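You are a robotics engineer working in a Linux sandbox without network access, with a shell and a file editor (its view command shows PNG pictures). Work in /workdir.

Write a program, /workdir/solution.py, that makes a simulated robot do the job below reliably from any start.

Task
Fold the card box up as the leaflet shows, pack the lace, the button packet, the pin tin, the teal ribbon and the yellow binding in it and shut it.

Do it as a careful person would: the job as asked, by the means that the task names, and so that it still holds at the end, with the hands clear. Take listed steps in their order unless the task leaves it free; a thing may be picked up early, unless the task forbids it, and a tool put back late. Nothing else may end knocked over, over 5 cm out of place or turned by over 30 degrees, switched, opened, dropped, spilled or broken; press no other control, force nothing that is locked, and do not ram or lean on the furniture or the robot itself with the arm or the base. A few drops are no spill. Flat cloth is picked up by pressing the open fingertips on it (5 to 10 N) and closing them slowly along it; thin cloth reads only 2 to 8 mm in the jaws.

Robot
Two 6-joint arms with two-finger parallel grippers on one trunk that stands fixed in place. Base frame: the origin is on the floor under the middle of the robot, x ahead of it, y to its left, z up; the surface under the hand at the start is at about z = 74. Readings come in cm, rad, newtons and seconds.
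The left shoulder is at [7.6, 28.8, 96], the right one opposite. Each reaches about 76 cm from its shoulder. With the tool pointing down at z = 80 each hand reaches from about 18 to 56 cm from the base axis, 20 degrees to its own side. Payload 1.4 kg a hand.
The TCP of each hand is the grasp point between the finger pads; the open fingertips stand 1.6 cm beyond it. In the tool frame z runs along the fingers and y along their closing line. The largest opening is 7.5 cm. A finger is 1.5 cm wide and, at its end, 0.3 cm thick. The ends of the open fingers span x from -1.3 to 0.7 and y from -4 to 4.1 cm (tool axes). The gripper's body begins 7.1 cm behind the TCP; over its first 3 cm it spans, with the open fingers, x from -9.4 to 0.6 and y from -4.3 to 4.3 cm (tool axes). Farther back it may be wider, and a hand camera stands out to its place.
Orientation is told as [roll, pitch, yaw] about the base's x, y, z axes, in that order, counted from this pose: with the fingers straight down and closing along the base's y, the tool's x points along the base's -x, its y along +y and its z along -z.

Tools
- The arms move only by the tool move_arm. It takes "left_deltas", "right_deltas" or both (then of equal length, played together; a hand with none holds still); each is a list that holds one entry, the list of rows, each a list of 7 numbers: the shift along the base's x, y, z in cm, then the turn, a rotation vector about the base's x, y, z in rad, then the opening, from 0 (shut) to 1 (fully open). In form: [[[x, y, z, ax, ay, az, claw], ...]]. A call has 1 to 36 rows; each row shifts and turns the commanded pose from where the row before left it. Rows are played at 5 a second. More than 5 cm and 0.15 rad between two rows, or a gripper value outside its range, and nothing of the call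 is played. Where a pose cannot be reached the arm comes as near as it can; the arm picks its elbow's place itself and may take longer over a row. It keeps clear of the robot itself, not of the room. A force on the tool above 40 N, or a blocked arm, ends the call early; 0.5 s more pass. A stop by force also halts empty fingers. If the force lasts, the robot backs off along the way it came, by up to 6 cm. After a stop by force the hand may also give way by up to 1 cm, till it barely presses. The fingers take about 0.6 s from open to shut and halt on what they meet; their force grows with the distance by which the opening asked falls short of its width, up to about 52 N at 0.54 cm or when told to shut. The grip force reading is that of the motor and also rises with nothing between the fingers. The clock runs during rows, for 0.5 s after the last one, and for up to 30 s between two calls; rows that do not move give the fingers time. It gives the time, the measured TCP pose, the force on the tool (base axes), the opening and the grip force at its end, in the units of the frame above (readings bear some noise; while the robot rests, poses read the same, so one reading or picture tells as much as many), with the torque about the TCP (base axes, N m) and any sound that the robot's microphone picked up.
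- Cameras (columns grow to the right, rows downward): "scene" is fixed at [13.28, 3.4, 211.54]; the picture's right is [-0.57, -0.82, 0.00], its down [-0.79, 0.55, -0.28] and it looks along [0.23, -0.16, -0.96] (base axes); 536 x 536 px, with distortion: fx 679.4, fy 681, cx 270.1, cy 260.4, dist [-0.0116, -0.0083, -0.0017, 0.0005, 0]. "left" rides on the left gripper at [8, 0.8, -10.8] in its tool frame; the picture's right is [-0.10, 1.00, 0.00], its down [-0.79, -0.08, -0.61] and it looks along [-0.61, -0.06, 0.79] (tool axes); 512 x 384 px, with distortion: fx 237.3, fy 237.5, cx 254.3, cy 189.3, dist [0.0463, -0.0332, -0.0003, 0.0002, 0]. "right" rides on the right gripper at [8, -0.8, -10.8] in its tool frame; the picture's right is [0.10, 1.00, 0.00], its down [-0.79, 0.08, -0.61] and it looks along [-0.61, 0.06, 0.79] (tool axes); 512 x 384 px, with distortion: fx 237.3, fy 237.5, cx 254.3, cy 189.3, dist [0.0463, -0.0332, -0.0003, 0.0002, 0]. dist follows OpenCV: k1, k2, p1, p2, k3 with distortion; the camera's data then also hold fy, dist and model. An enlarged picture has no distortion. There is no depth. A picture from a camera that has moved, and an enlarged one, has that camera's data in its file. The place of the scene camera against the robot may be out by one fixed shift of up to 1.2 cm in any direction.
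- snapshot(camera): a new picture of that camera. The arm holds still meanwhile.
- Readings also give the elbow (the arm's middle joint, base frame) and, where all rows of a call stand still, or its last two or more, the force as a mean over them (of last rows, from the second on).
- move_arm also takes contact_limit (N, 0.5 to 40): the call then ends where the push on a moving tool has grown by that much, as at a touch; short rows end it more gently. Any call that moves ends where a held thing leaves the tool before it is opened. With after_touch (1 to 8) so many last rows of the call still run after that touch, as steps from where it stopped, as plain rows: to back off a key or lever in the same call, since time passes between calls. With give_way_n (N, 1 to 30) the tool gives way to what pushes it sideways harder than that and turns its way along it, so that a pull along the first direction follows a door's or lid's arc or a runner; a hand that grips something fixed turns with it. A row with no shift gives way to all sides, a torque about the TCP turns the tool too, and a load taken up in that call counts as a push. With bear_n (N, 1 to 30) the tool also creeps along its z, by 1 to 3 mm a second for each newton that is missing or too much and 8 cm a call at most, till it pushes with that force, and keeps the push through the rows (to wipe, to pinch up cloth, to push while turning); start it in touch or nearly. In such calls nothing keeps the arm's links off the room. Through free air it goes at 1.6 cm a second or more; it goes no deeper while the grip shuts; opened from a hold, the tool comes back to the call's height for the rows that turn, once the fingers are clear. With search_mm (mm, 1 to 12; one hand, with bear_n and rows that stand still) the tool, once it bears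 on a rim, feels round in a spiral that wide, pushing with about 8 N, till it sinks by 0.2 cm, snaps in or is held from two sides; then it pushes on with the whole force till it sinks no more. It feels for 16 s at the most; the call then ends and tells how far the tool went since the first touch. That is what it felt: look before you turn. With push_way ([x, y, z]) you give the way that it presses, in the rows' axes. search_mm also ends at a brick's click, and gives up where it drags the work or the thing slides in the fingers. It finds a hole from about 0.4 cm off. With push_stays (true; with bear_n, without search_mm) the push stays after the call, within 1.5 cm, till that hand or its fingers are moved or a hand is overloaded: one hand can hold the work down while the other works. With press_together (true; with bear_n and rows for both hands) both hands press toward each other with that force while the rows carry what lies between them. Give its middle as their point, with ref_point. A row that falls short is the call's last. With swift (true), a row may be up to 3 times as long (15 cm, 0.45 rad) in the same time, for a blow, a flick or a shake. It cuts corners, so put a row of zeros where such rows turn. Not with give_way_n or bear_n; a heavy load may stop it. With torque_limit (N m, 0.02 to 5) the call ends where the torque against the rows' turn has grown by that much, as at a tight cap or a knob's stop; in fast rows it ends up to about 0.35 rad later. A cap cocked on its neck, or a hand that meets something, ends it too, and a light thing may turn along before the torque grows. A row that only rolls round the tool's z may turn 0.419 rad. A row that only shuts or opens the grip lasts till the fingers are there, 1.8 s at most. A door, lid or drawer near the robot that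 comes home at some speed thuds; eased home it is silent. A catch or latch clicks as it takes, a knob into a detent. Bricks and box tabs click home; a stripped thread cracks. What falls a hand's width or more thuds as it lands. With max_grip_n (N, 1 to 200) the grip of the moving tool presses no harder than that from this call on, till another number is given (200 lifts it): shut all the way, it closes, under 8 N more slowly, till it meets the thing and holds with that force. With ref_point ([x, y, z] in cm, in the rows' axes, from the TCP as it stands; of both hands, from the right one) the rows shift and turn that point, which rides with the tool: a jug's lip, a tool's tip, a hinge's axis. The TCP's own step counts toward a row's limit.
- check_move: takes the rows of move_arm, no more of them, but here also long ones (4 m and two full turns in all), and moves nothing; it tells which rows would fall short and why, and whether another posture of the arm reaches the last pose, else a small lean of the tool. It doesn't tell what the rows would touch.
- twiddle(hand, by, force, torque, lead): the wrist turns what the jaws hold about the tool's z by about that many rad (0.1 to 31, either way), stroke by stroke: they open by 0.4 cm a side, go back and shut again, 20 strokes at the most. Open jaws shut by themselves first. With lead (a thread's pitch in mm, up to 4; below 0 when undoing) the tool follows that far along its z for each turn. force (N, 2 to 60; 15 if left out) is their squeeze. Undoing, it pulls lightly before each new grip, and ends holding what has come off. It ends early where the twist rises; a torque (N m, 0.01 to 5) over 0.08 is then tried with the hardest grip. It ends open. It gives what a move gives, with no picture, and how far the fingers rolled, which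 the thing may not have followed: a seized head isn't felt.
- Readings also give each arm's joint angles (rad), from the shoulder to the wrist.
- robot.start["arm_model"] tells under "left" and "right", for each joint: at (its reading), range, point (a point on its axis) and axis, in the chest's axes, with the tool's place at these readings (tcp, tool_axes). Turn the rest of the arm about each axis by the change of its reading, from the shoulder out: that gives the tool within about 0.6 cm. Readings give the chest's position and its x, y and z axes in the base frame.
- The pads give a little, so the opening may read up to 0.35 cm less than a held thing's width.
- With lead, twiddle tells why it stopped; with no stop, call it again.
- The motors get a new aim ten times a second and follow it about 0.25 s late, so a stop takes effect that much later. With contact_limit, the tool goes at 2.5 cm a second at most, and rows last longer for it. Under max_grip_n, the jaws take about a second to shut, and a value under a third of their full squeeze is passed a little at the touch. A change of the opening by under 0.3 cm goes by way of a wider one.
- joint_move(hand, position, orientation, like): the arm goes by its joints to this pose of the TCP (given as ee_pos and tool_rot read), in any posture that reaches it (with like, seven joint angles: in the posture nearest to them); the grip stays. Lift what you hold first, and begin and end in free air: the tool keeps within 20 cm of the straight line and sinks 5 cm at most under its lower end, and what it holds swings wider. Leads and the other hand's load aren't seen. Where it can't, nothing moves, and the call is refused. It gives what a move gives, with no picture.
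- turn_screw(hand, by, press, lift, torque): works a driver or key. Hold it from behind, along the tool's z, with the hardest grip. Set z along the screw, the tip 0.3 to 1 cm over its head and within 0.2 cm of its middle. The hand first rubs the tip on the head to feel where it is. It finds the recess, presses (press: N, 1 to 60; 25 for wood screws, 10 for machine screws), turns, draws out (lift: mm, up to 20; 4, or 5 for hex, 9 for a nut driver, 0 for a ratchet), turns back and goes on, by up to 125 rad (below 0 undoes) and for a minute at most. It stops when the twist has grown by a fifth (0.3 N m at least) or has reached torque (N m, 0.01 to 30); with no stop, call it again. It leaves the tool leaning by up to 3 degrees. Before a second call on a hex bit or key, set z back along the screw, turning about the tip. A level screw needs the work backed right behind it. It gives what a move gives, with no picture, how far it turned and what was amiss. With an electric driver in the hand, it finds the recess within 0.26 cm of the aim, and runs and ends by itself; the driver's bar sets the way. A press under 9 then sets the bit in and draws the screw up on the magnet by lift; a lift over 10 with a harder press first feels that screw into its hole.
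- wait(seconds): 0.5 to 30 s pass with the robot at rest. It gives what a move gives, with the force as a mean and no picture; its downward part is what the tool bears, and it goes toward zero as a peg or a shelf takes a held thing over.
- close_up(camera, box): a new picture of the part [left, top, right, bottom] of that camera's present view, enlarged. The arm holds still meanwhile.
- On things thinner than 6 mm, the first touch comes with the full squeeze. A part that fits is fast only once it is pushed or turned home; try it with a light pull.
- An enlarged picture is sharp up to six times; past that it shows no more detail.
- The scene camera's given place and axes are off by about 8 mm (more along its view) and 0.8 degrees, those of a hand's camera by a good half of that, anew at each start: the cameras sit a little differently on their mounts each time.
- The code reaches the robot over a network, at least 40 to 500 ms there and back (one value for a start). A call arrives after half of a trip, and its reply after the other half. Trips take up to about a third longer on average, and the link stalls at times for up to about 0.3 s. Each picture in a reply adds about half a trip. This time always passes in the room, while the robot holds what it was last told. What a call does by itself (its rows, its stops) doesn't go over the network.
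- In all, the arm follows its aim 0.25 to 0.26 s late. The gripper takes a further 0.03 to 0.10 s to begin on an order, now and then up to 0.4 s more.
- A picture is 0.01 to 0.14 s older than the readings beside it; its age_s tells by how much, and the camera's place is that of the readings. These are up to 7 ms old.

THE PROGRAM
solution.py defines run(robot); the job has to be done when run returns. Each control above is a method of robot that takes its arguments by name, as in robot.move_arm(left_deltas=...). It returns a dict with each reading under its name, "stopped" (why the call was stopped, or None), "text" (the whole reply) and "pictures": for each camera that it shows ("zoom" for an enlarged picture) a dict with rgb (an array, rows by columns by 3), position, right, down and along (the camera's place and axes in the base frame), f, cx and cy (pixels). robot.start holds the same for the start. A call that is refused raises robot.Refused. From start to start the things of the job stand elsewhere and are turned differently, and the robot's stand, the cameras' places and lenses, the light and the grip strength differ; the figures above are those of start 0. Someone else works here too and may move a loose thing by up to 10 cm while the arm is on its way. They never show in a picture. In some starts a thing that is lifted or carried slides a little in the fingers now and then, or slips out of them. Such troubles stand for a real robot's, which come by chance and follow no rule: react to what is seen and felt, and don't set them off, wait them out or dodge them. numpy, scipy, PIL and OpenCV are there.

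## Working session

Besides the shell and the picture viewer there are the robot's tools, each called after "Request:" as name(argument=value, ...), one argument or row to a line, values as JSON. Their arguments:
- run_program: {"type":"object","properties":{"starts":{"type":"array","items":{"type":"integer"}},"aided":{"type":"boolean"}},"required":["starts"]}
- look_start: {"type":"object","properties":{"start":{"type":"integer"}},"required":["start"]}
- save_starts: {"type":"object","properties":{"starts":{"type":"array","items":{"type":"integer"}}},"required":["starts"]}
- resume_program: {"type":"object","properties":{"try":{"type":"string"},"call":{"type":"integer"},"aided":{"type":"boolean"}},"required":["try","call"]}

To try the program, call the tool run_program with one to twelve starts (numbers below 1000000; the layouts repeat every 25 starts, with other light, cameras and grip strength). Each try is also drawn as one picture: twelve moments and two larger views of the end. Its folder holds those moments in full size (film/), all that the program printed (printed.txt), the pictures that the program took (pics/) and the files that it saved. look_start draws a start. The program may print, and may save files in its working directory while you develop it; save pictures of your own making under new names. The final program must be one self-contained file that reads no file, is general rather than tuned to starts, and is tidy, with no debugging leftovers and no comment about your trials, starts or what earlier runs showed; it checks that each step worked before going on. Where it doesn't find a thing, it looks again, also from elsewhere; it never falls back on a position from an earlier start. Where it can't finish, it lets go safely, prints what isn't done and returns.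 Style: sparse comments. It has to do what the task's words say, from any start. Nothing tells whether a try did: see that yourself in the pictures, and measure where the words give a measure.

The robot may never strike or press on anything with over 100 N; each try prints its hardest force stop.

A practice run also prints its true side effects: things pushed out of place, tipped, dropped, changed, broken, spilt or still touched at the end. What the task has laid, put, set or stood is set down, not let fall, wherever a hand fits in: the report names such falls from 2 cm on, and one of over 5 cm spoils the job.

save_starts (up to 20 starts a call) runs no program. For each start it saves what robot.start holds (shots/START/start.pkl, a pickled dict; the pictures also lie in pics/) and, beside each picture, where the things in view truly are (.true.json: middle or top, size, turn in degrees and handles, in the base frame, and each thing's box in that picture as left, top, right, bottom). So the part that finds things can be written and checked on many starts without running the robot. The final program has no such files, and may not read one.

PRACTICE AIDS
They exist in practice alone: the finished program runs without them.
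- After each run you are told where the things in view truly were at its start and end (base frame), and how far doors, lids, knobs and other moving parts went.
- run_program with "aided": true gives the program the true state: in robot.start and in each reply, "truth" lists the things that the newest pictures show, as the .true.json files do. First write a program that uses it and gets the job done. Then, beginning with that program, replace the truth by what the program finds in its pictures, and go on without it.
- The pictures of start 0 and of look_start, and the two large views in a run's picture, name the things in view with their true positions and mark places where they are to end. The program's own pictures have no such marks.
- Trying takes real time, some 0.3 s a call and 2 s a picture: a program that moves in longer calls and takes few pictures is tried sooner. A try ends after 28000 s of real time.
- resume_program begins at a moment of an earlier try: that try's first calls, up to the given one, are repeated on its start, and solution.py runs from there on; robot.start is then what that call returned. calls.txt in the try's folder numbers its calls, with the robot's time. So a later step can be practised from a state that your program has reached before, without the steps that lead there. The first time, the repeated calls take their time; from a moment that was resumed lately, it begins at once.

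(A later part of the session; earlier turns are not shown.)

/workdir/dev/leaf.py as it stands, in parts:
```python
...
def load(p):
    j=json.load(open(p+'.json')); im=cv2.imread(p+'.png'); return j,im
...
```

View /workdir/runs/018_start14/film.png

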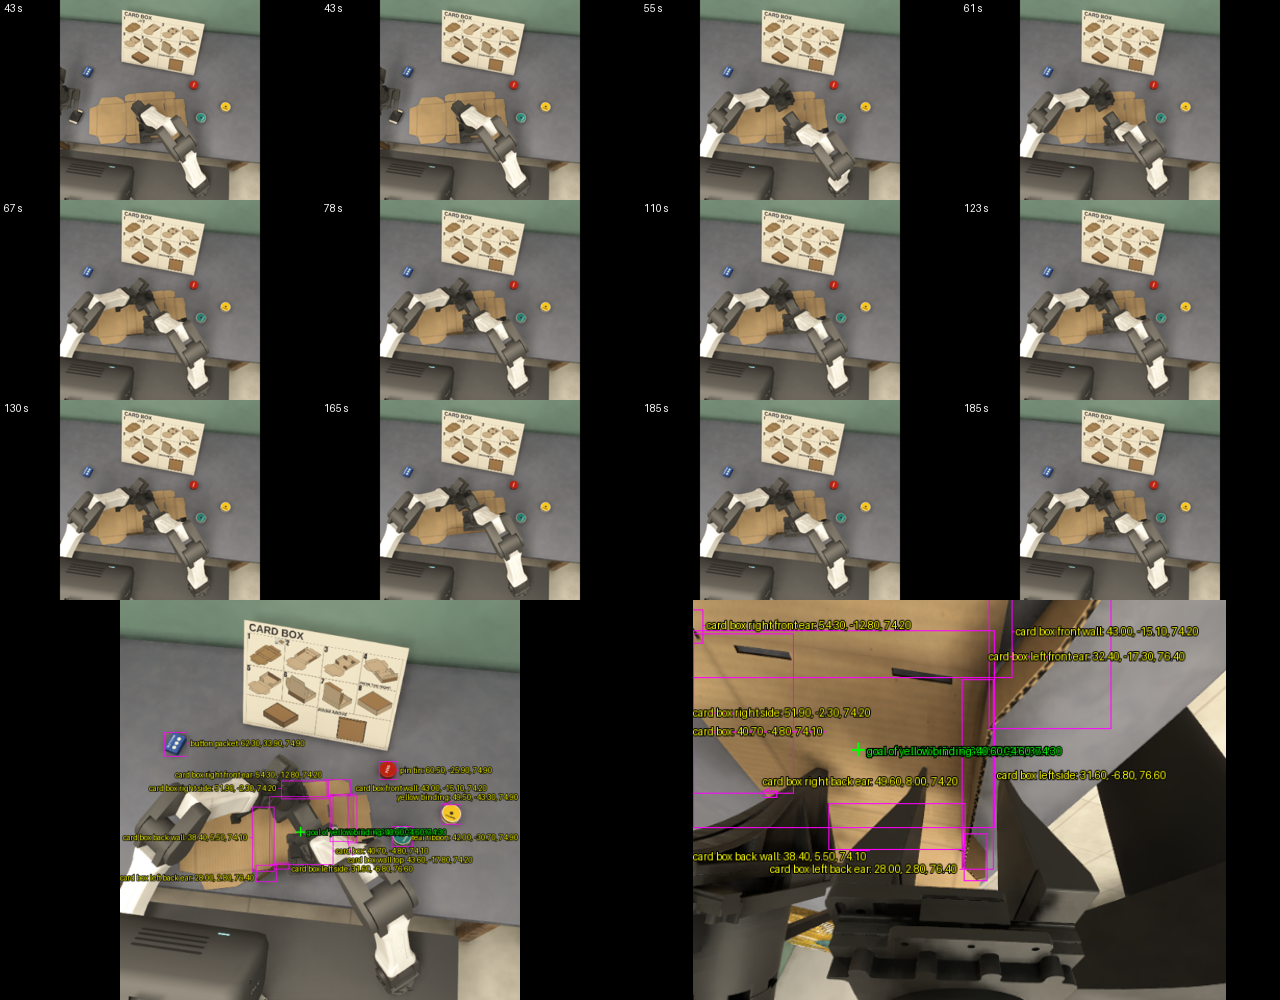

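```bash
mkdir -p /workdir/src; cd /workdir; cat > src/a_arm.py <<'EOF'
import itertools

import cv2
import numpy as np
from scipy.spatial.transform import Rotation

X, Y, Z = np.eye(3)
DOWN = np.diag([-1.0, 1.0, -1.0])
OPEN = 7.5
JOINT_STIFFNESS = np.array([8000.0, 8000, 8000, 1000, 1000, 1000])  # N cm per rad
rad, deg, norm = np.radians, np.degrees, np.linalg.norm


class Trouble(Exception):
    pass


def vec(*a):
    return np.array(a, float)


def unit(v):
    return np.asarray(v, float) / norm(v)


def sin(a):
    return np.sin(rad(a))


def cos(a):
    return np.cos(rad(a))


def wrap(a, period=360):
    return (a + period / 2) % period - period / 2


def rot(v):
    return cv2.Rodrigues(np.asarray(v, float))[0]


def turn(axis, angle):
    return rot(np.asarray(axis, float) * rad(angle))


def rotvec(R):
    return Rotation.from_matrix(R).as_rotvec()


def heading(a):
    return vec(cos(a), sin(a), 0)


def bearing(v):
    return deg(np.arctan2(v[1], v[0]))


def attitude(camera, toward=0.0, lean=0.0):
    """Fingers down, the camera on the side `camera`, the wrist then leaned over to the side `toward`."""
    return turn(np.cross(Z, heading(toward)), lean) @ turn(Z, camera - 180) @ DOWN


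class Pose:
    """TCP place, tool axes and the opening in cm."""

    def __init__(self, p, R, w=0.0):
        self.p, self.R, self.w = np.asarray(p, float), R, w

    @classmethod
    def placing(cls, point, at, R, w=0.0):
        return cls(at - R @ point, R, w)

    def at(self, point):
        return self.p + np.asarray(point, float) @ self.R.T

    def shifted(self, d):
        return Pose(self.p + d, self.R, self.w)

    def opened(self, w):
        return Pose(self.p, self.R, w)

    def toward(self, other, t):
        return Pose(self.p + t * (other.p - self.p), rot(t * rotvec(other.R @ self.R.T)) @ self.R,
                    self.w + t * (other.w - self.w))


def finger_points(w, depths=(0.0, 1.5, 3.0)):
    """Corners of both fingers' cross sections at these distances from their ends, in the tool frame."""
    return np.array([(x, s * (w / 2 + y), 1.6 - d) for d in depths for s in (-1, 1)
                     for x in (0.6, -0.5 - d) for y in (0, 0.3 + 0.34 * d)])


class Arm:
    def __init__(self, name, start):
        self.name, self.sign = name, 1.0 if name == 'right' else -1.0
        model, chest = start['arm_model'][name], np.array(start['chest position'])
        self.live = [0, 1, 3, 4, 5, 6]
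        self.home, self.limits = np.array(model['at'])[self.live], np.array(model['range'])[self.live]
        self.points = np.array(model['point'])[self.live] + chest
        self.axes = np.array([unit(model['axis'][i]) for i in self.live])
        self.tcp = np.array(model['tcp']) + chest
        self.tool = Rotation.from_matrix(np.array(model['tool_axes']).T).as_matrix()
        tcp, _, pts, _ = self.forward(np.zeros(6))
        self.foot = vec(*pts[0, :2], pts[1, 2])
        self.offset, self.upper = pts[1, 0] - pts[0, 0], pts[2, 2] - pts[1, 2]
        fore = pts[3] - pts[2]
        self.fore, self.crank = norm(fore[::2]), np.arctan2(-fore[0], fore[2])
        self.wrist = pts[4, 2] - pts[3, 2]
        self.hand = vec(tcp[0] - pts[5, 0], 0, abs(tcp[1] - pts[0, 1]))
        self.error = np.zeros(6)  # true joint angles less their readings
        self.read(start)
        self.sent = self.reading

    def read(self, reply):
        R = Rotation.from_euler('xyz', reply[self.name + '_tool_rot']).as_matrix() @ DOWN
        self.reading = Pose(reply[self.name + '_ee_pos'], R, reply[self.name + '_gripper_width'])
        self.q = self.inverse(self.reading)[0]
        self.width = self.reading.w

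    def forward(self, q):
        R, t, pts, axes = np.eye(3), np.zeros(3), [], []
        for p, a, d in zip(self.points, self.axes, q - self.home):
            pts.append(R @ p + t)
            axes.append(R @ a)
            S = rot(a * d)
            t, R = t + R @ (p - S @ p), R @ S
        return R @ self.tcp + t, R @ self.tool, np.array(pts), np.array(axes)

    def inverse(self, pose):
        """Joint angles for a pose, and how far (about cm) it is from the arm's limits."""
        z = pose.R[:, 2]
        w = pose.p - pose.R @ self.hand - self.foot
        azimuth = np.arctan2(w[1], w[0])
        out = vec(np.cos(azimuth), np.sin(azimuth), 0)
        pitch = np.arctan2(z @ out, z[2]) % (2 * np.pi)
        r, up = w @ out - self.offset - self.wrist * np.sin(pitch), w[2] - self.wrist * np.cos(pitch)
        d, a, b = np.hypot(r, up), self.upper, self.fore
        bend = np.arccos(np.clip((d * d - a * a - b * b) / (2 * a * b), -1, 1))
        q2, q3 = np.arctan2(r, up) - np.arctan2(b * np.sin(bend), a + b * np.cos(bend)), bend + self.crank
        x0 = np.cos(pitch) * out - np.sin(pitch) * Z
        swing = np.arccos(np.clip(self.sign * (z[1] * out[0] - z[0] * out[1]), -1, 1))
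        roll = self.sign * np.arctan2(-x0 @ pose.R[:, 1], x0 @ pose.R[:, 0])
        q = vec(self.sign * azimuth, q2, q3, pitch - q2 - q3, swing, roll)
        return q, min(a + b - d, 20 * np.minimum(q - self.limits[:, 0], self.limits[:, 1] - q).min())

    def slack(self, pose):
        return self.inverse(pose)[1]

    def posed(self, q, w):
        return Pose(*self.forward(q)[:2], w)

    @property
    def pose(self):
        return self.posed(self.q + self.error, self.width)

    def give(self, pose, force, point):
        """How far the soft joints yield while this point of the tool exerts the force."""
        _, _, pts, axes = self.forward(self.inverse(pose)[0])
        return np.cross(axes, pose.at(point) - pts) @ force / JOINT_STIFFNESS

    def lag(self):
        return self.inverse(self.sent)[0] - self.q

    def felt(self, point):
        """The force that this point of the tool exerts, judged by the joints' lag."""
        p, R, pts, axes = self.forward(self.q)
        root = np.sqrt(JOINT_STIFFNESS)
        return np.linalg.lstsq(np.cross(axes, p + R @ point - pts) / root[:, None], self.lag() * root, rcond=None)[0]

    def order(self, pose, give=0.0):
        return self.posed(self.inverse(pose)[0] - self.error + give, pose.w)

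    def bulk(self, pose):
        """Spheres round the hand and forearm: centres and radii."""
        _, _, pts, axes = self.forward(self.inverse(pose)[0])
        y = pose.w / 2
        hand = pose.at([(0, y, 0), (0, -y, 0), (-2, y, -4), (-2, -y, -4), (-4.4, 0, -9.5), (-4.4, 0, -16),
                        (3, 0, -12), (8, 0, -11.5)])
        return (np.vstack([hand, np.linspace(pts[3], pts[2], 4)]),
                vec(1.5, 1.5, 3.2, 3.2, 6.2, 5, 1.5, 2.6, 5, 4.2, 4.2, 4.2))


def gap(a, b):
    return (norm(a[0][:, None] - b[0], axis=2) - a[1][:, None] - b[1]).min()


class Rig:
    def __init__(self, robot):
        self.robot, self.reply = robot, robot.start
        self.left, self.right = self.arms = Arm('left', robot.start), Arm('right', robot.start)

    def other(self, arm):
        return self.left if arm is self.right else self.right

    def note(self, reply):
        self.reply = reply
        for arm in self.arms:
            arm.read(reply)
        return reply

    def send(self, arm, orders, step=2.0, swing=0.12, hold=0, **options):
        """Plays straight lines through these orders; False if the robot stopped or fell short."""
        rows, last = [], arm.sent
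        for to in orders:
            n = max(1, int(np.ceil(max(norm(to.p - last.p) / step, norm(rotvec(to.R @ last.R.T)) / swing))))
            rows += [last.toward(to, (k + 1) / n) for k in range(n)]
            last = to
        if options.pop('snap', False):
            rows = [r.opened(last.w) for r in rows]
        rows += [last] * hold
        for i in range(0, len(rows), 36):
            deltas = []
            for row in rows[i:i + 36]:
                deltas.append([*map(float, row.p - arm.sent.p), *map(float, rotvec(row.R @ arm.sent.R.T)),
                               float(np.clip(row.w / OPEN, 0, 1))])
                arm.sent = row
            reply = self.note(self.robot.move_arm(**{arm.name + '_deltas': [deltas]}, **options))
            if reply['stopped'] or 'as far as' in reply['text'] or 'would meet' in reply['text']:
                arm.sent = arm.reading.opened(arm.sent.w)
                return False
        return True

    def go(self, arm, *poses, **options):
        return self.send(arm, [arm.order(p) for p in poses], **options)

    def travel(self, arm, goal, height):
        """Rises to the height, goes by the joints to above the goal and comes down to it."""
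        def above(pose):
            return pose.shifted(Z * max(0, height - pose.at(finger_points(pose.w))[:, 2].min()))
        here = arm.pose.opened(arm.sent.w)
        qa, qb = arm.inverse(above(here))[0], arm.inverse(above(goal))[0]
        n = int(np.abs(qb - qa).max() / 0.2) + 1
        way = [above(arm.posed(qa + (qb - qa) * k / n, goal.w if k else here.w)) for k in range(n + 1)]
        return self.go(arm, *way, goal, step=3.5, swing=0.14, snap=True)

    def settle(self, arm, pose, rounds=2):
        """Takes up the joints' friction, so that the hand truly stands at the pose."""
        for _ in range(rounds):
            if norm(arm.pose.p - pose.p) < 0.15:
                break
            self.send(arm, [arm.order(pose, 0.8 * arm.lag())])

    def touch(self, arm, pose, point, depth=1.8):
        """Lowers the hand until it bears lightly on what lies under the point; gives the pose there."""
        self.go(arm, pose.shifted(0.5 * Z), step=1.0)
        for down in np.arange(0.3, depth, 0.45):
            before = arm.pose.at(point)[2]
            self.go(arm, pose.shifted(-down * Z), step=0.4)
            if before - arm.pose.at(point)[2] < 0.15:
                break
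        return arm.pose.opened(pose.w)

    def bear(self, arm, pose, point, force, **options):
        sunk = pose.shifted(0.015 * force[2] * Z)
        return self.send(arm, [arm.order(sunk, arm.give(pose, force, point))], step=0.8, swing=0.05, **options)

    def let_up(self, arm, by=3.0):
        here = arm.pose.opened(arm.sent.w)
        self.go(arm, here.shifted(0.5 * Z), here.shifted(by * Z), step=1.2, swing=0.06)

    def follow(self, arm, steps, gain=0.5):
        """Leads the hand through (pose, point, expected force), making up for what it falls behind."""
        extra = np.zeros(6)
        for pose, point, force in steps:
            give = arm.give(pose, force, point)
            if not self.send(arm, [arm.order(pose, give + extra)], step=1.0, swing=0.06):
                return False
            extra += gain * (arm.lag() - give - extra)
            trace(arm, point)
        return True
EOF
cat > src/b_box.py <<'EOF'


THICK = 0.3


def mirrored(half):
    return half + [(-u, v) for u, v in half[::-1]]


def blank():
    """name: parent, a point on the crease, the way out from it, outline; (u, v) in cm from the base's middle."""
    panels = {
        'base': (None, (0, 0), (1, 0), mirrored([(9.15, -8.15), (9.15, 8.15)])),
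        'front': ('base', (0, -8.15), (0, -1), mirrored([(9.2, -12.96), (9.2, -8.15)])),
        'top': ('front', (0, -12.96), (0, -1), mirrored([(8.8, -13.63), (8.8, -12.96)])),
        'inner': ('top', (0, -13.63), (0, -1), mirrored([(3.3, -18.15), (3.55, -18.45), (6.55, -18.45),
                                                         (6.8, -18.15), (8.6, -18.15), (8.8, -13.63)])),
        'back': ('base', (0, 8.15), (0, 1), mirrored([(9.15, 8.15), (9.15, 12.96)])),
        'lid': ('back', (0, 12.96), (0, 1), mirrored([(8.7, 12.96), (8.7, 28.25)])),
        'flap': ('lid', (0, 28.25), (0, 1), mirrored([(8.1, 28.25), (7.05, 32.2)])),
    }
    for name, s in (('near', -1), ('far', 1)):
        def side(points):
            return [(s * u, v) for u, v in points[::s]]
        wall = name + ' wall'
        panels[wall] = ('base', (9.15 * s, 0), (s, 0), side([(9.15, -7.85), (13.95, -7.85), (13.95, 7.85), (9.15, 7.85)]))
        panels[name + ' front ear'] = (wall, (9.35 * s, -7.83), (0, -1), side(
            [(9.35, -13.75), (12.75, -13.75), (13.75, -11.75), (13.75, -7.83), (9.35, -7.83)]))
        panels[name + ' back ear'] = (wall, (9.35 * s, 7.83), (0, 1), side(
            [(9.35, 7.83), (13.75, 7.83), (13.75, 11.3), (12.75, 13.3), (9.35, 13.3)]))
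        panels[name + ' wing'] = ('lid', (8.7 * s, 20.6), (s, 0), side(
            [(8.7, 13.6), (9.4, 13.7), (10.2, 14.2), (11.2, 15.3), (12.0, 16.6), (12.65, 18.0), (12.65, 26.0), (8.7, 27.5)]))
    return panels


PANELS = blank()


class Box:
    def __init__(self, origin, yaw):
        self.origin, self.yaw = np.asarray(origin, float), yaw
        self.angle = dict.fromkeys(PANELS, 0.0)

    @property
    def R(self):
        return turn(Z, self.yaw)

    def at(self, u, v, z=0.0):
        return self.origin + self.R @ (u, v, z)

    def local(self, p):
        return (p - self.origin) @ self.R

    def frame(self, name, angles=None):
        """R, t that take the flat blank's (u, v, height over the card's middle) to where this panel is."""
        parent, hinge, out, _ = PANELS[name]
        if parent is None:
            return self.R, self.origin + Z * THICK / 2
        R, t = self.frame(parent, angles)
        S = turn(np.cross((*out, 0), Z), (angles or {}).get(name, self.angle[name]))
        hinge = vec(*hinge, 0)
        return R @ S, t + R @ (hinge - S @ hinge)

    def crease(self, name):
        """A point on the panel's crease, the way the unfolded panel points, and the way it first moves."""
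        parent, hinge, out, _ = PANELS[name]
        R, t = self.frame(parent)
        return R @ (*hinge, 0) + t, R @ (*out, 0), R @ Z
EOF
cat > src/z_dev.py <<'EOF'


np.set_printoptions(precision=2, suppress=True, linewidth=220)
def log(*a):
    with open('log.txt', 'a') as f:
        print(*a, file=f)
TRUE={'left side':'near wall','right side':'far wall','left front ear':'near front ear','right front ear':'far front ear','left back ear':'near back ear','right back ear':'far back ear','front wall':'front','wall top':'top','inner wall':'inner','back wall':'back','lid':'lid','left lid wing':'near wing','right lid wing':'far wing','lid flap':'flap'}
ABBR={'near wall':'nW','far wall':'fW','near front ear':'nF','far front ear':'fF','near back ear':'nB','far back ear':'fB','front':'F','top':'T','inner':'I','back':'B','lid':'L','near wing':'nw','far wing':'fw','flap':'fl'}
DEV={'rig':None,'true':None,'watch':[], 'seen':set()}
def truth_in(r):
    b=DEV['true']; DEV['seen']=set()
    for t in r.get('truth',[]):
        if t['name']=='card box':
            if b is None: b=DEV['true']=Box([0,0,74],0)
            b.origin=vec(t['centre'][0],t['centre'][1],74); b.yaw=t['yaw']; DEV['tilt']=(t.get('tilt'),t['centre'][2])
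    T={t['name']:t for t in r.get('truth',[])}
    for k,v in TRUE.items():
        if 'card box '+k in T and b is not None:
            b.angle[v]=T['card box '+k]['now']; DEV['seen'].add(v)
    DEV.setdefault('things',{}).update({k:v for k,v in T.items() if not k.startswith('card')})
def tstate(names=None):
    b=DEV['true']
    if b is None: return ''
    return '(%.1f %.1f %.0f%s) '%(*b.origin[:2],b.yaw,' tilt%s'%(DEV['tilt'],) if DEV['tilt'][0] else '')+' '.join('%s%.0f%s'%(ABBR[n],b.angle[n],'' if n in DEV['seen'] else '?') for n in ABBR if (n in names if names else abs(b.angle[n])>1))
def trace(arm,point,tag='  .'):
    b=DEV['true']
    if b is not None and DEV.get('verbose',1): log(tag,arm.name[0],'tip',b.local(arm.pose.at(point)),'F',arm.felt(np.asarray(point,float))@b.R,'w%.2f'%arm.width,tstate(DEV['watch']))
_note=Rig.note
def note2(self,reply):
    truth_in(reply); DEV['calls']=DEV.get('calls',0)+1
    notes=[l for l in reply['text'].split('\n') if not l.startswith(('clock','left_','right_','chest')) and 'allow a turn' not in l and 'stops so far' not in l and 'picture' not in l]
    if notes: log('NOTE',[n[:170] for n in notes])
    return _note(self,reply)
Rig.note=note2
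def mark(tag): log('== %s call %d t%.0f'%(tag,DEV.get('calls',0)+DEV.get('base',0),DEV['rig'].reply['clock']),tstate())
def zoom(rig,uvz=(0,0,2),half=20):
    sc=DEV['scene']; p=DEV['true'].at(*uvz); d=p-sc['position']; z=d@sc['along']
    c=sc['f']*np.array([d@sc['right'],d@sc['down']])/z+[sc['cx'],sc['cy']]; w=half*sc['f']/z
    rig.note(rig.robot.close_up(camera='scene',box=[int(c[0]-w),int(c[1]-w),int(c[0]+w),int(c[1]+w)]))
def snap(rig,name): rig.note(rig.robot.snapshot(camera=name))
def dev_rig(robot,base=0):
    rig=DEV['rig']=Rig(robot); DEV['base']=base
    r=rig.note(robot.snapshot(camera='scene')); DEV['scene']=r['pictures']['scene']
    return rig
EOF
python3 - <<'EOF'
import pickle,numpy as np
exec(open('/workdir/src/a_arm.py').read())
st=pickle.load(open('/workdir/shots/0/start.pkl','rb'))
np.set_printoptions(precision=3,suppress=True,linewidth=200)
for h in('left','right'):
    a=Arm(h,st); print(a.q,np.array(st[h+'_joint angles'])[a.live],a.pose.p-a.reading.p,a.hand,a.wrist,a.crank)
    q=np.array([-.3,.9,1.,.2,2.2,-1.7]); print(a.inverse(a.posed(q,0)))
import glob,json
for s in range(20):
    st=pickle.load(open('/workdir/shots/%d/start.pkl'%s,'rb'))
    T={t['name']:t for t in json.load(open(glob.glob('/workdir/shots/%d/pics/*scene*.true.json'%s)[0]))['things']}
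    b=T.get('card box',{}); print(s,b.get('centre'),b.get('yaw'),st['chest position'],[(k[:4],T[k]['centre'][:2]) for k in T if not k.startswith('card')])
EOF
```

```text
[0.631 0.432 1.403 1.305 1.566 0.629] [0.63  0.433 1.403 1.304 1.566 0.628] [ 0.003 -0.003 -0.001] [ 4.396  0.    16.624] 7.405553244489937 0.24017719613216645
(array([-0.3  ,  0.9  ,  1.001,  0.2  ,  2.2  , -1.7  ]), np.float64(3.6850716498404594))
[0.266 0.211 1.599 1.334 1.567 0.266] [0.265 0.213 1.597 1.333 1.567 0.267] [-0.005  0.001  0.005] [ 4.403  0.    16.64 ] 7.399695089061993 0.24007648046212823
(array([-0.3  ,  0.899,  1.001,  0.2  ,  2.2  , -1.7  ]), np.float64(3.6895823552074347))
0 [48.7, -11.3, 74.1] 39.0 [0.01, -0.0, 96.01] [('lace', [51.1, 27.0]), ('butt', [61.8, 9.2]), ('pin ', [64.5, -29.8]), ('teal', [36.5, -30.5]), ('yell', [51.0, -45.5])]
1 [49.5, -5.9, 74.1] -8.0 [-0.0, -0.01, 95.99] [('lace', [39.0, 49.8]), ('butt', [41.6, 28.6]), ('pin ', [66.6, -23.9]), ('teal', [57.2, -30.0]), ('yell', [49.4, -39.3])]
2 [46.7, -11.4, 74.1] -6.0 [0.01, -0.0, 96.0] [('lace', [55.1, 39.9]), ('butt', [30.8, 16.4]), ('pin ', [36.9, -34.0]), ('teal', [33.4, -44.6]), ('yell', [54.9, -37.7])]
3 [46.7, -10.8, 74.1] 1.0 [-0.02, 0.01, 95.97] [('lace', [36.4, 32.1]), ('butt', [30.0, 20.0]), ('pin ', [59.8, -44.4]), ('teal', [28.9, -41.7]), ('yell', [46.0, -38.3])]
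4 [46.7, -8.4, 74.1] 17.0 [-0.02, 0.01, 96.0] [('lace', [51.6, 32.5]), ('butt', [42.1, 35.6]), ('pin ', [68.8, -36.8]), ('teal', [41.1, -42.4]), ('yell', [51.6, -38.7])]
5 [42.7, -2.3, 74.1] 33.0 [0.01, -0.0, 95.99] [('lace', [64.9, 43.0]), ('butt', [51.6, 31.9]), ('pin ', [56.2, -25.9]), ('teal', [39.7, -36.2]), ('yell', [31.7, -24.4])]
6 [49.2, -11.8, 74.1] 12.0 [-0.01, -0.01, 95.99] [('lace', [51.3, 34.4]), ('butt', [71.0, 32.6]), ('pin ', [39.0, -35.6]), ('teal', [61.4, -42.0]), ('yell', [65.0, -32.3])]
7 [44.5, -1.4, 74.1] 3.0 [0.01, -0.01, 96.0] [('lace', [42.0, 43.9]), ('butt', [52.6, 52.4]), ('pin ', [37.3, -42.2]), ('teal', [30.4, -30.1]), ('yell', [58.0, -27.4])]
8 [51.1, 7.8, 74.1] 7.0 [-0.0, 0.01, 96.01] [('lace', [51.8, 53.5]), ('butt', [64.3, 50.9]), ('pin ', [44.9, -18.5]), ('teal', [62.5, -16.9]), ('yell', [56.0, -24.5])]
9 [45.8, -10.4, 74.1] -22.0 [-0.0, -0.01, 96.01] [('lace', [43.8, 27.6]), ('butt', [56.3, 34.0]), ('pin ', [53.2, -45.4]), ('teal', [40.0, -42.0]), ('yell', [70.1, -27.9])]
10 [49.8, -11.9, 74.1] 23.0 [0.01, 0.0, 96.0] [('lace', [63.7, 28.9]), ('butt', [46.7, 31.2]), ('pin ', [58.3, -38.9]), ('teal', [73.6, -36.0]), ('yell', [47.4, -37.4])]
11 [42.6, -3.2, 74.1] -12.0 [0.01, 0.0, 95.99] [('lace', [34.0, 29.6]), ('butt', [60.7, 33.1]), ('pin ', [45.1, -41.3]), ('teal', [64.5, -31.7]), ('yell', [58.2, -18.4])]
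12 [51.4, -14.7, 74.1] -3.0 [-0.0, 0.01, 95.99] [('lace', [45.9, 29.1]), ('butt', [33.4, 4.1]), ('pin ', [52.1, -43.4]), ('teal', [40.4, -39.4]), ('yell', [33.6, -17.5])]
13 [47.3, -4.8, 74.1] -23.0 [-0.01, -0.01, 95.99] [('lace', [52.2, 38.5]), ('butt', [40.4, 28.5]), ('pin ', [57.5, -28.9]), ('teal', [36.6, -44.4]), ('yell', [56.0, -39.7])]
14 [40.1, -4.6, 74.1] 10.0 [-0.01, 0.02, 96.01] [('lace', [35.9, 34.5]), ('butt', [62.3, 33.9]), ('pin ', [60.5, -25.9]), ('teal', [42.0, -30.7]), ('yell', [49.5, -43.3])]
15 [46.5, -19.2, 74.1] -4.0 [-0.0, 0.02, 95.99] [('lace', [47.1, 41.0]), ('butt', [40.2, 21.8]), ('pin ', [54.1, -46.4]), ('teal', [39.2, -42.4]), ('yell', [48.6, -56.6])]
16 [43.3, -2.4, 74.1] -22.0 [0.0, 0.01, 96.01] [('lace', [41.5, 36.8]), ('butt', [54.8, 33.7]), ('pin ', [51.2, -27.0]), ('teal', [65.9, -18.4]), ('yell', [39.3, -32.0])]
17 [33.5, -6.4, 74.1] 29.0 [0.0, 0.01, 95.98] [('lace', [33.7, 31.6]), ('butt', [23.2, 41.3]), ('pin ', [34.5, -43.2]), ('teal', [50.7, -29.8]), ('yell', [28.6, -35.2])]
18 [46.3, -6.9, 74.1] 25.0 [0.0, 0.0, 96.0] [('lace', [45.1, 38.0]), ('butt', [55.5, 38.1]), ('pin ', [57.8, -28.9]), ('teal', [70.9, -30.5]), ('yell', [38.1, -33.3])]
19 [52.6, -19.3, 74.1] -19.0 [0.0, -0.01, 96.01] [('lace', [52.9, 23.4]), ('butt', [68.8, 23.3]), ('pin ', [71.1, -26.8]), ('teal', [39.3, -40.9]), ('yell', [64.1, -45.7])]
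```

```bash
cd /workdir; cat >> src/b_box.py <<'EOF'

    def clearance(self, points, skip=()):
        """How far these points stay from the panels that stand up."""
        least = 9.0
        for name, (_, _, _, outline) in PANELS.items():
            R, t = self.frame(name)
            outline = np.c_[outline, np.zeros(len(outline))]
            if name not in skip and (outline @ R[2] + t[2]).max() > self.origin[2] + 1:
                p = (points - t) @ R
                least = min(least, norm(p - np.clip(p, outline.min(0), outline.max(0)), axis=1).min())
        return least
EOF
cat > src/d_fold.py <<'EOF'


HOLD_FORCE = 22.0


def lowest(R, y=0.0):
    """The corner of a fingertip that comes lowest."""
    return vec(0.55 * np.clip(-R[2, 0] / 0.1, -1, 1), y, 1.6)


def hand_points(pose):
    return pose.at(finger_points(pose.w, np.arange(0, 8, 0.7)))


class Crease:
    """A crease that lies on the table, seen along it: x runs inward from it, z up."""

    def __init__(self, box, name, along, camera, lean, reach):
        point, self.out, _ = box.crease(name)
        self.axis = np.cross(self.out, Z)
        self.point, self.camera, self.lean, self.reach = point + along * self.axis, camera, lean, reach

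    def at(self, x, z):
        return self.point - x * self.out + z * Z

    def axes(self, roll):
        """Fingers closing across the crease; a positive roll lifts the outer one."""
        return turn(self.axis, roll) @ attitude(bearing(self.camera * self.axis), bearing(self.camera * self.axis), self.lean)

    def tip(self, outer, w):
        R = self.axes(0)
        return lowest(R, outer * np.sign(R[:, 1] @ self.out) * w / 2)

    def pose(self, outer, x, z, roll, w):
        return Pose.placing(self.tip(outer, w), self.at(x, z), self.axes(roll), w)

    def arc(self, a, effort=1.0):
        """The outer finger behind the panel at the angle a: pose, fingertip and force."""
        r = self.reach - np.interp(a, [10, 45, 75, 110, 140], [0, 0.5, 1.3, 1.4, 0.9])
        x, z = -r * cos(a) - 0.15 * sin(a), r * sin(a) - np.interp(a, [10, 45, 75], [0.6, 0.6, 0])
        normal, along = -self.out * sin(a) + Z * cos(a), -self.out * cos(a) - Z * sin(a)
        force = np.interp(a, [10, 25, 60, 150], [6, 17, 20, 26]) / (self.reach - 0.5) * normal
        force += np.interp(a, [10, 25, 60], [5, 4, 0]) * along
        return self.pose(1, x, z, np.interp(a, [30, 90], [-8, 0]), 3.5), self.tip(1, 3.5), effort * force

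    def pinch(self, roll, x=None):
        """The inner fingertip on the card and the outer pad on the panel's edge: pose and fingertip."""
        x = OPEN - self.reach if x is None else x
        w = x * cos(roll) + np.sqrt(self.reach ** 2 - (x * sin(roll)) ** 2)
        return self.pose(-1, x, 0.15 + 0.3 * max(0, sin(roll)), roll, w), self.tip(-1, w)


class Folder:
    def __init__(self, rig, box):
        self.rig, self.box = rig, box

    def holds(self, arm, spots):
        """Ways to pin the card down with the shut fingers: (merit, pose)."""
        ways = []
        for spot in spots:
            home = bearing(arm.foot - spot)
            for camera, toward, lean in itertools.product((-50, 0, 50), (-60, -30, 0, 30), (15, 28, 40)):
                R = attitude(home + arm.sign * camera, home - arm.sign * toward, lean)
                pose = Pose.placing(lowest(R), spot, R)
                slack = arm.slack(pose)
                if slack > 1 and self.box.clearance(hand_points(pose)) > 1:
                    ways.append((min(slack, 4) / 2 - abs(lean - 20) / 15 - abs(camera) / 100, pose))
        return ways

    def pair(self, works, spots, line=None):
        """The best of the works (merit, arm, key poses, plan), with a hold for the other hand."""
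        best, holds = None, {}
        rated = [(merit + min(4, min(map(arm.slack, poses))) / 2, arm, poses, plan) for merit, arm, poses, plan in works
                 if min(map(arm.slack, poses)) > 0.8]
        for merit, arm, poses, plan in sorted(rated, key=lambda w: -w[0])[:40]:
            holder = self.rig.other(arm)
            if holder not in holds:
                holds[holder] = [(m, pose, holder.bulk(pose)) for m, pose in self.holds(holder, spots)]
            bulks = [arm.bulk(pose) for pose in poses]
            swept = np.vstack([b[0] for b in bulks]), np.concatenate([b[1] for b in bulks])
            for m, pose, bulk in holds[holder]:
                room = gap(swept, bulk)
                off = 0 if line is None else abs((pose.p - poses[0].p) @ line)
                total = merit + m + min(room, 3) - off * off / 40
                if room > 0 and (best is None or total > best[0]):
                    best = total, arm, plan, pose, room
        if best is None:
            raise Trouble('the hands cannot both reach the box')
        log('pair', best[1].name, 'hold', self.box.local(best[3].p), best[3].R[:, 2], 'room %.1f merit %.1f' % (best[4], best[0]))
        return best[1:4]

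    def pin(self, arm, pose):
        point = lowest(pose.R)
        self.rig.travel(arm, pose.shifted(2 * Z), self.box.origin[2] + 8)
        self.rig.bear(arm, self.rig.touch(arm, pose, point), point, -HOLD_FORCE * Z)

    def plan_fold(self, name, reach, places, spots):
        works = []
        for arm, along, camera, lean in itertools.product(self.rig.arms, places, (-1, 1), (-15, 0, 12, 22, 32)):
            c = Crease(self.box, name, along, camera, lean, reach)
            poses = [c.pose(1, -reach - 1.2, 0, -5, OPEN), c.pinch(22)[0], c.arc(10)[0], c.arc(90)[0], c.arc(150)[0]]
            works.append((-abs(lean - 12) / 12, arm, poses, (along, camera, lean, reach)))
        return self.pair(works, spots, c.axis)

    def lift(self, arm, c, roll):
        """Gets a flat panel off the table: one fingertip stays on the card while the other rolls its edge up."""
        rig, outer = self.rig, c.tip(1, OPEN)
        start = c.pose(1, -c.reach - 1.2, -0.15, -5, OPEN)
        rig.travel(arm, start.shifted(2 * Z), self.box.origin[2] + 8)
        level = rig.touch(arm, start, outer).at(outer)[2] - start.at(outer)[2]
        trace(arm, outer, 'touch')
        edge = c.pose(1, -c.reach, level - 0.15, -5, OPEN)
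        rig.send(arm, [arm.order(edge, arm.give(edge, -3.5 * c.out - 1.5 * Z, outer))], step=0.4, hold=1)
        trace(arm, outer, 'slide')
        x = (c.point - arm.pose.at(c.tip(-1, OPEN))) @ c.out

        def order(roll, force, w):
            pose, point = c.pinch(roll, x=OPEN - c.reach)
            pose = pose.shifted((level - 0.015 * force) * Z + (OPEN - c.reach - x) * c.out)
            return arm.order(pose.opened(w), arm.give(pose, -force * Z, point))
        rig.send(arm, [order(-3, HOLD_FORCE, OPEN)], step=0.8, swing=0.05)
        trace(arm, outer, 'press')
        rig.send(arm, [order(-3, HOLD_FORCE, 0)], max_grip_n=8)
        trace(arm, c.tip(1, arm.width), 'squeeze')
        rig.send(arm, [order(r, HOLD_FORCE, 0) for r in np.linspace(0, roll, 10)], hold=1)
        trace(arm, c.tip(1, arm.width), 'rolled')
        rig.send(arm, [order(roll, HOLD_FORCE / 2, OPEN)], snap=True, max_grip_n=200)
        rig.go(arm, c.pose(-1, x, 1.2, roll, OPEN), c.pose(1, -c.reach - 1.2, 3, -5, OPEN), step=1.2, swing=0.1)
        trace(arm, outer, 'off')

    def bend(self, arm, c, rest, to):
        """Pushes a panel that stands at rest over to the angle, and lets it back gently."""
        rig = self.rig
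        first, point, _ = c.arc(max(10, rest - 15))
        first = first.shifted(c.out * (1.2 if rest < 60 else 0.3))
        rig.go(arm, first.shifted(2 * Z), first, step=1.2)
        angles = [*np.linspace(rest, to, max(3, int((to - rest) / 14))), to]
        rig.follow(arm, [c.arc(a, min(1, 0.5 + (a - rest) / 30)) for a in angles])
        back = 0.7 * to - 35
        rig.go(arm, *[c.arc(a)[0] for a in np.linspace(to - 15, back, 5)], step=1.2)
        rig.let_up(arm, 4)
EOF
cat > dev/mk.sh <<'EOF'
#!/bin/bash
cd /workdir; cat src/[a-y]_*.py src/z_dev.py "$@" > solution.py; python3 -m py_compile solution.py
EOF
cat > dev/f1.py <<'EOF'
def run(robot):
    rig=dev_rig(robot,69); box=DEV['true']; fo=Folder(rig,box)
    rig.left.sent=rig.left.reading; rig.right.sent=rig.right.reading
    rig.let_up(rig.right,6); rig.let_up(rig.left,7)
    rig.travel(rig.left,Pose(vec(33,25,90),attitude(150)),84)
    snap(rig,'scene'); mark('start')
    spots=[box.at(u,v,.3) for u in (-5,-2.5,0) for v in (-5,0,5,10)]
    arm,plan,hold=fo.plan_fold('far wall',4.8,(-5,0,5),spots); log(plan)
    c=Crease(box,'far wall',*plan); DEV['watch']=['far wall','far front ear']
    rig.travel(arm,c.pose(1,-6,6,-5,OPEN),82)
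    fo.pin(rig.other(arm),hold); snap(rig,arm.name)
    fo.lift(arm,c,22); snap(rig,arm.name); mark('lifted')
    if box.angle['far wall']<6: return
    fo.bend(arm,c,box.angle['far wall'],145); snap(rig,arm.name); mark('bent')
    rig.let_up(rig.other(arm),7)
EOF
dev/mk.sh dev/f1.py; cat > dev/last.sh <<'EOF'
#!/bin/bash
cd /workdir; d=$(ls -d runs/* | sort -V | tail -1); cat $d/log.txt; tail -5 $d/printed.txt
EOF
chmod +x dev/last.sh
```

```text
(no output)
```

Request:
resume_program(
  try="018_start14",
  call=98,
  aided=true,
)

```text
start 14: the program crashed; ended at 186 s after 1 calls; force stops 0; side effects: trim box is still touched; picture: runs/019_start14/film.png
truly, at the start (base frame, cm): card box middle [40.1, -4.6, 74.1], turned 10.0 degrees; lace middle [35.9, 34.5, 74.9], turned 166.0 degrees; card box inside top [40.1, -4.4, 74.3], turned 10.0 degrees; button packet middle [62.3, 33.9, 74.9], turned -16.0 degrees; pin tin middle [60.5, -25.9, 74.9], turned -12.0 degrees; teal ribbon middle [42.0, -30.7, 74.9], turned 151.0 degrees; yellow binding middle [49.5, -43.3, 74.9], turned 73.0 degrees; card box left back ear middle [26.9, 3.7, 74.1], turned to 0.0 degrees (shut 90.0, open 0.0); card box left lid wing middle [26.0, 14.1, 74.1], turned to 0.0 degrees (shut 90.0, open 0.0); card box back wall middle [38.2, 5.8, 74.1], turned to -0.0 degrees (shut 90.0, open 0.0); card box left side middle [28.7, -6.6, 74.1], turned to 0.0 degrees (shut 90.0, open 0.0); card box lid middle [36.4, 15.7, 74.1], turned to 0.0 degrees (shut 90.0, open 0.0); card box left front ear middle [30.6, -17.2, 74.1], turned to -0.0 degrees (shut 90.0, open 0.0); card box front wall middle [42.0, -15.0, 74.1], turned to -0.0 degrees (shut 90.0, open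 0.0); card box wall top middle [42.5, -17.7, 74.1], turned to -0.0 degrees (shut 90.0, open 0.0); card box lid flap middle [34.7, 25.2, 74.1], turned to 0.0 degrees (shut 90.0, open 0.0)
truly, at the end (base frame, cm): card box middle [40.7, -4.8, 74.1], turned 13.0 degrees; lace middle [35.9, 34.5, 74.9], turned 166.0 degrees; card box inside top [40.6, -4.6, 74.3], turned 13.0 degrees; button packet middle [62.3, 33.9, 74.9], turned -16.0 degrees; pin tin middle [60.5, -25.9, 74.9], turned -12.0 degrees; teal ribbon middle [42.0, -30.7, 74.9], turned 151.0 degrees; yellow binding middle [49.5, -43.3, 74.9], turned 73.0 degrees; card box left side middle [31.6, -6.8, 76.6], turned to 85.9 degrees (shut 90.0, open 0.0); card box left front ear middle [32.4, -17.3, 76.4], turned to -29.7 degrees (shut 90.0, open 0.0); card box right side middle [51.9, -2.3, 74.2], turned to 0.1 degrees (shut 90.0, open 0.0); card box back wall middle [38.4, 5.5, 74.1], turned to 0.1 degrees (shut 90.0, open 0.0); card box right back ear middle [49.6, 8.0, 74.2], turned to 0.3 degrees (shut 90.0, open 0.0); card box front wall middle [43.0, -15.1, 74.2], turned to 0.1 degrees (shut 90.0, open 0.0); card box wall top middle [43.6, -17.8, 74.2], turned to 0.0 degrees (shut 90.0, open 0.0); card box left back ear middle [28.0, 2.8, 76.4], turned to -29.7 degrees (shut 90.0, open 0.0); card box right front ear middle [54.3, -12.8, 74.2], turned to 0.1 degrees (shut 90.0, open 0.0)
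truly, parts that move: card box left back ear turns from 90 (shut) to 0 (open) degrees: 0 at the start, -42.7 to 0 on the way, -29.7 at the end; card box left lid wing turns from 90 (shut) to 0 (open) degrees: 0 at the start, 0 to 0 on the way, 0 at the end; card box back wall turns from 90 (shut) to 0 (open) degrees: -0 at the start, -0 to 0.1 on the way, 0.1 at the end; card box left side turns from 90 (shut) to 0 (open) degrees: 0 at the start, 0 to 151.3 on the way, 85.9 at the end; card box lid turns from 90 (shut) to 0 (open) degrees: 0 at the start, -0.1 to 0 on the way, -0.1 at the end; card box left front ear turns from 90 (shut) to 0 (open) degrees: -0 at the start, -42.7 to -0 on the way, -29.7 at the end; card box front wall turns from 90 (shut) to 0 (open) degrees: -0 at the start, -0 to 0.2 on the way, 0.1 at the end; card box wall top turns from 90 (shut) to 0 (open) degrees: -0 at the start, -0 to -0 on the way, 0 at the end
Traceback (most recent call last):
  File "solution.py", line 536, in run
    rig=dev_rig(robot,69); box=DEV['true']; fo=Folder(rig,box)
  File "solution.py", line 533, in dev_rig
    r=rig.note(robot.snapshot(camera='scene')); DEV['scene']=r['pictures']['scene']
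  File "solution.py", line 523, in note2
    return _note(self,reply)
  File "solution.py", line 198, in note
    arm.read(reply)
    ~~~~~~~~^^^^^^^
  File "solution.py", line 115, in read
    R = Rotation.from_euler('xyz', reply[self.name + '_tool_rot']).as_matrix() @ DOWN
                                   ~~~~~^^^^^^^^^^^^^^^^^^^^^^^^^
KeyError: 'left_tool_rot'
```

```bash
cd /workdir; tail -2 runs/018_start14/calls.txt; dev/last.sh
```

```text
97 182.4 s close_up
98 185.3 s move_arm
NOTE ['taken']
    ~~~~~~~~^^^^^^^
  File "solution.py", line 115, in read
    R = Rotation.from_euler('xyz', reply[self.name + '_tool_rot']).as_matrix() @ DOWN
                                   ~~~~~^^^^^^^^^^^^^^^^^^^^^^^^^
KeyError: 'left_tool_rot'
```

```bash
cd /workdir; python3 - <<'EOF'
s=open('src/a_arm.py').read()
s=s.replace("""        self.reply = reply
        for arm in self.arms:
            arm.read(reply)
        return reply""","""        if 'left_ee_pos' in reply:
            self.reply = reply
            for arm in self.arms:
                arm.read(reply)
        return reply""")
open('src/a_arm.py','w').write(s)
s=open('src/z_dev.py').read()
s=s.replace("and 'picture' not in l]","and 'picture' not in l and l!='taken']")
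s=s.replace("def mark(tag): log('== %s call %d t%.0f'%(tag,DEV.get('calls',0)+DEV.get('base',0),DEV['rig'].reply['clock']),tstate())",
"""import pickle,glob
def mark(tag):
    n=DEV.get('calls',0)+DEV.get('base',0); rig=DEV['rig']; b=DEV['true']
    log('== %s call %d t%.0f'%(tag,n,rig.reply['clock']),tstate())
    pickle.dump({'arms':[(vars(a.sent),a.error) for a in rig.arms],'true':b and vars(b),'reply':{k:v for k,v in rig.reply.items() if k!='pictures'},'things':DEV.get('things'),'extra':DEV['save']() if 'save' in DEV else None},open('state%d.pkl'%n,'wb'))""")
s=s.replace("""def dev_rig(robot,base=0):
    rig=DEV['rig']=Rig(robot); DEV['base']=base
""","""def dev_rig(robot,run=None,base=0):
    if run:
        S=DEV['loaded']=pickle.load(open(glob.glob('/workdir/runs/%s*/state%d.pkl'%(run,base))[0],'rb'))
        for k,v in S['reply'].items(): robot.start.setdefault(k,v)
    rig=DEV['rig']=Rig(robot); DEV['base']=base
    if run:
        for a,(s,e) in zip(rig.arms,S['arms']): a.sent=Pose(**s); a.error=e
        if S['true']: DEV['true']=Box([0,0,74],0); vars(DEV['true']).update(S['true']); DEV['tilt']=(0,0)
        DEV['things']=S['things']
""")
open('src/z_dev.py','w').write(s)
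import pickle,numpy as np
D=pickle.load(open('runs/018_start14/data.pkl','rb'))[1][-1]
pickle.dump({'arms':[(dict(p=c[0],R=c[1],w=c[2]*7.5),np.zeros(6)) for c in (D['cmd']['left'],D['cmd']['right'])],'true':None,'reply':D['r'],'things':{}},open('runs/018_start14/state98.pkl','wb'))
s=open('dev/f1.py').read()
s=s.replace("dev_rig(robot,69)","dev_rig(robot,'018',98)").replace("    rig.left.sent=rig.left.reading; rig.right.sent=rig.right.reading\n","")
open('dev/f1.py','w').write(s)
EOF
dev/mk.sh dev/f1.py
```

```text
(no output)
```

Request:
resume_program(
  try="018_start14",
  call=98,
  aided=true,
)

```text
start 14: the program ran to its end; ended at 235 s after 23 calls; force stops 0; side effects: trim box is still touched; picture: runs/020_start14/film.png
truly, at the start (base frame, cm): card box middle [40.1, -4.6, 74.1], turned 10.0 degrees; lace middle [35.9, 34.5, 74.9], turned 166.0 degrees; card box inside top [40.1, -4.4, 74.3], turned 10.0 degrees; button packet middle [62.3, 33.9, 74.9], turned -16.0 degrees; pin tin middle [60.5, -25.9, 74.9], turned -12.0 degrees; teal ribbon middle [42.0, -30.7, 74.9], turned 151.0 degrees; yellow binding middle [49.5, -43.3, 74.9], turned 73.0 degrees; card box left back ear middle [26.9, 3.7, 74.1], turned to 0.0 degrees (shut 90.0, open 0.0); card box left lid wing middle [26.0, 14.1, 74.1], turned to 0.0 degrees (shut 90.0, open 0.0); card box back wall middle [38.2, 5.8, 74.1], turned to -0.0 degrees (shut 90.0, open 0.0); card box left side middle [28.7, -6.6, 74.1], turned to 0.0 degrees (shut 90.0, open 0.0); card box lid middle [36.4, 15.7, 74.1], turned to 0.0 degrees (shut 90.0, open 0.0); card box left front ear middle [30.6, -17.2, 74.1], turned to -0.0 degrees (shut 90.0, open 0.0); card box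 front wall middle [42.0, -15.0, 74.1], turned to -0.0 degrees (shut 90.0, open 0.0); card box wall top middle [42.5, -17.7, 74.1], turned to -0.0 degrees (shut 90.0, open 0.0); card box lid flap middle [34.7, 25.2, 74.1], turned to 0.0 degrees (shut 90.0, open 0.0)
truly, at the end (base frame, cm): card box middle [40.3, -4.6, 74.1], turned 13.0 degrees; card box inside top [40.2, -4.4, 74.3], turned 13.0 degrees; button packet middle [62.3, 33.9, 74.9], turned -16.0 degrees; pin tin middle [60.5, -25.9, 74.9], turned -12.0 degrees; teal ribbon middle [42.0, -30.7, 74.9], turned 151.0 degrees; yellow binding middle [49.5, -43.3, 74.9], turned 73.0 degrees; card box left side middle [31.2, -6.7, 76.6], turned to 85.7 degrees (shut 90.0, open 0.0); card box right back ear middle [49.1, 8.3, 74.2], turned to 0.3 degrees (shut 90.0, open 0.0); card box right side middle [51.5, -1.9, 74.2], turned to 0.1 degrees (shut 90.0, open 0.0); card box front wall middle [42.7, -14.9, 74.2], turned to 0.0 degrees (shut 90.0, open 0.0); card box left front ear middle [32.2, -17.1, 76.4], turned to -29.7 degrees (shut 90.0, open 0.0); card box back wall middle [37.9, 5.7, 74.1], turned to 0.0 degrees (shut 90.0, open 0.0); card box left back ear middle [27.6, 2.9, 76.4], turned to -29.7 degrees (shut 90.0, open 0.0); card box wall top middle [43.3, -17.5, 74.2], turned to 0.0 degrees (shut 90.0, open 0.0); card box right lid wing middle [45.7, 18.2, 74.2], turned to 0.0 degrees (shut 90.0, open 0.0); card box inner wall middle [44.0, -20.1, 74.2], turned to 0.0 degrees (shut 90.0, open 0.0)
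truly, parts that move: card box left back ear turns from 90 (shut) to 0 (open) degrees: 0 at the start, -29.7 to 0 on the way, -29.7 at the end; card box left lid wing turns from 90 (shut) to 0 (open) degrees: 0 at the start, 0 to 0 on the way, 0 at the end; card box back wall turns from 90 (shut) to 0 (open) degrees: -0 at the start, -0 to 0.2 on the way, 0 at the end; card box left side turns from 90 (shut) to 0 (open) degrees: 0 at the start, 0 to 85.9 on the way, 85.7 at the end; card box lid turns from 90 (shut) to 0 (open) degrees: 0 at the start, -0.1 to 0 on the way, -0 at the end; card box left front ear turns from 90 (shut) to 0 (open) degrees: -0 at the start, -29.7 to -0 on the way, -29.7 at the end; card box front wall turns from 90 (shut) to 0 (open) degrees: -0 at the start, -0 to 0.1 on the way, 0 at the end; card box wall top turns from 90 (shut) to 0 (open) degrees: -0 at the start, -0 to -0 on the way, 0 at the end
```

```bash
cd /workdir; dev/last.sh
```

```text
== start call 103 t194 (40.6 -4.7 13) nW86 nF-30 nB-30
pair left hold [-5.01 -0.81  1.75] [ 0.17  0.44 -0.88] room 3.2 merit 3.3
(-5, -1, 32, 4.8)
touch l tip [15.34  4.8   0.11] F [ 0.76 -1.03 -2.74] w7.45 (40.6 -4.6 13) fW0 fF0?
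slide l tip [14.22  4.8   0.05] F [-4.08  0.41 -0.71] w7.50 (40.6 -4.6 13) fW0 fF0?
press l tip [14.57  5.21 -0.21] F [  5.86  -1.9  -23.05] w7.42 (40.6 -4.6 13) fW-0 fF0?
squeeze l tip [14.35  5.2  -0.26] F [  3.98  -1.48 -21.62] w5.57 (40.6 -4.6 13) fW0 fF0?
NOTE ['stopped in row 11 (left hand): the arm was blocked (hand on something outside); the commanded pose is now the measured one']
rolled l tip [11.55  4.94  1.49] F [0. 0. 0.] w2.66 (40.7 -4.6 12) fW0 fF0?
off l tip [14.87  5.4   2.79] F [ 0.65 -0.78 -0.17] w7.47 (40.3 -4.6 13) fW0 fF0?
== lifted call 121 t235 (40.3 -4.6 13) nW86 nF-30 nB-30
```

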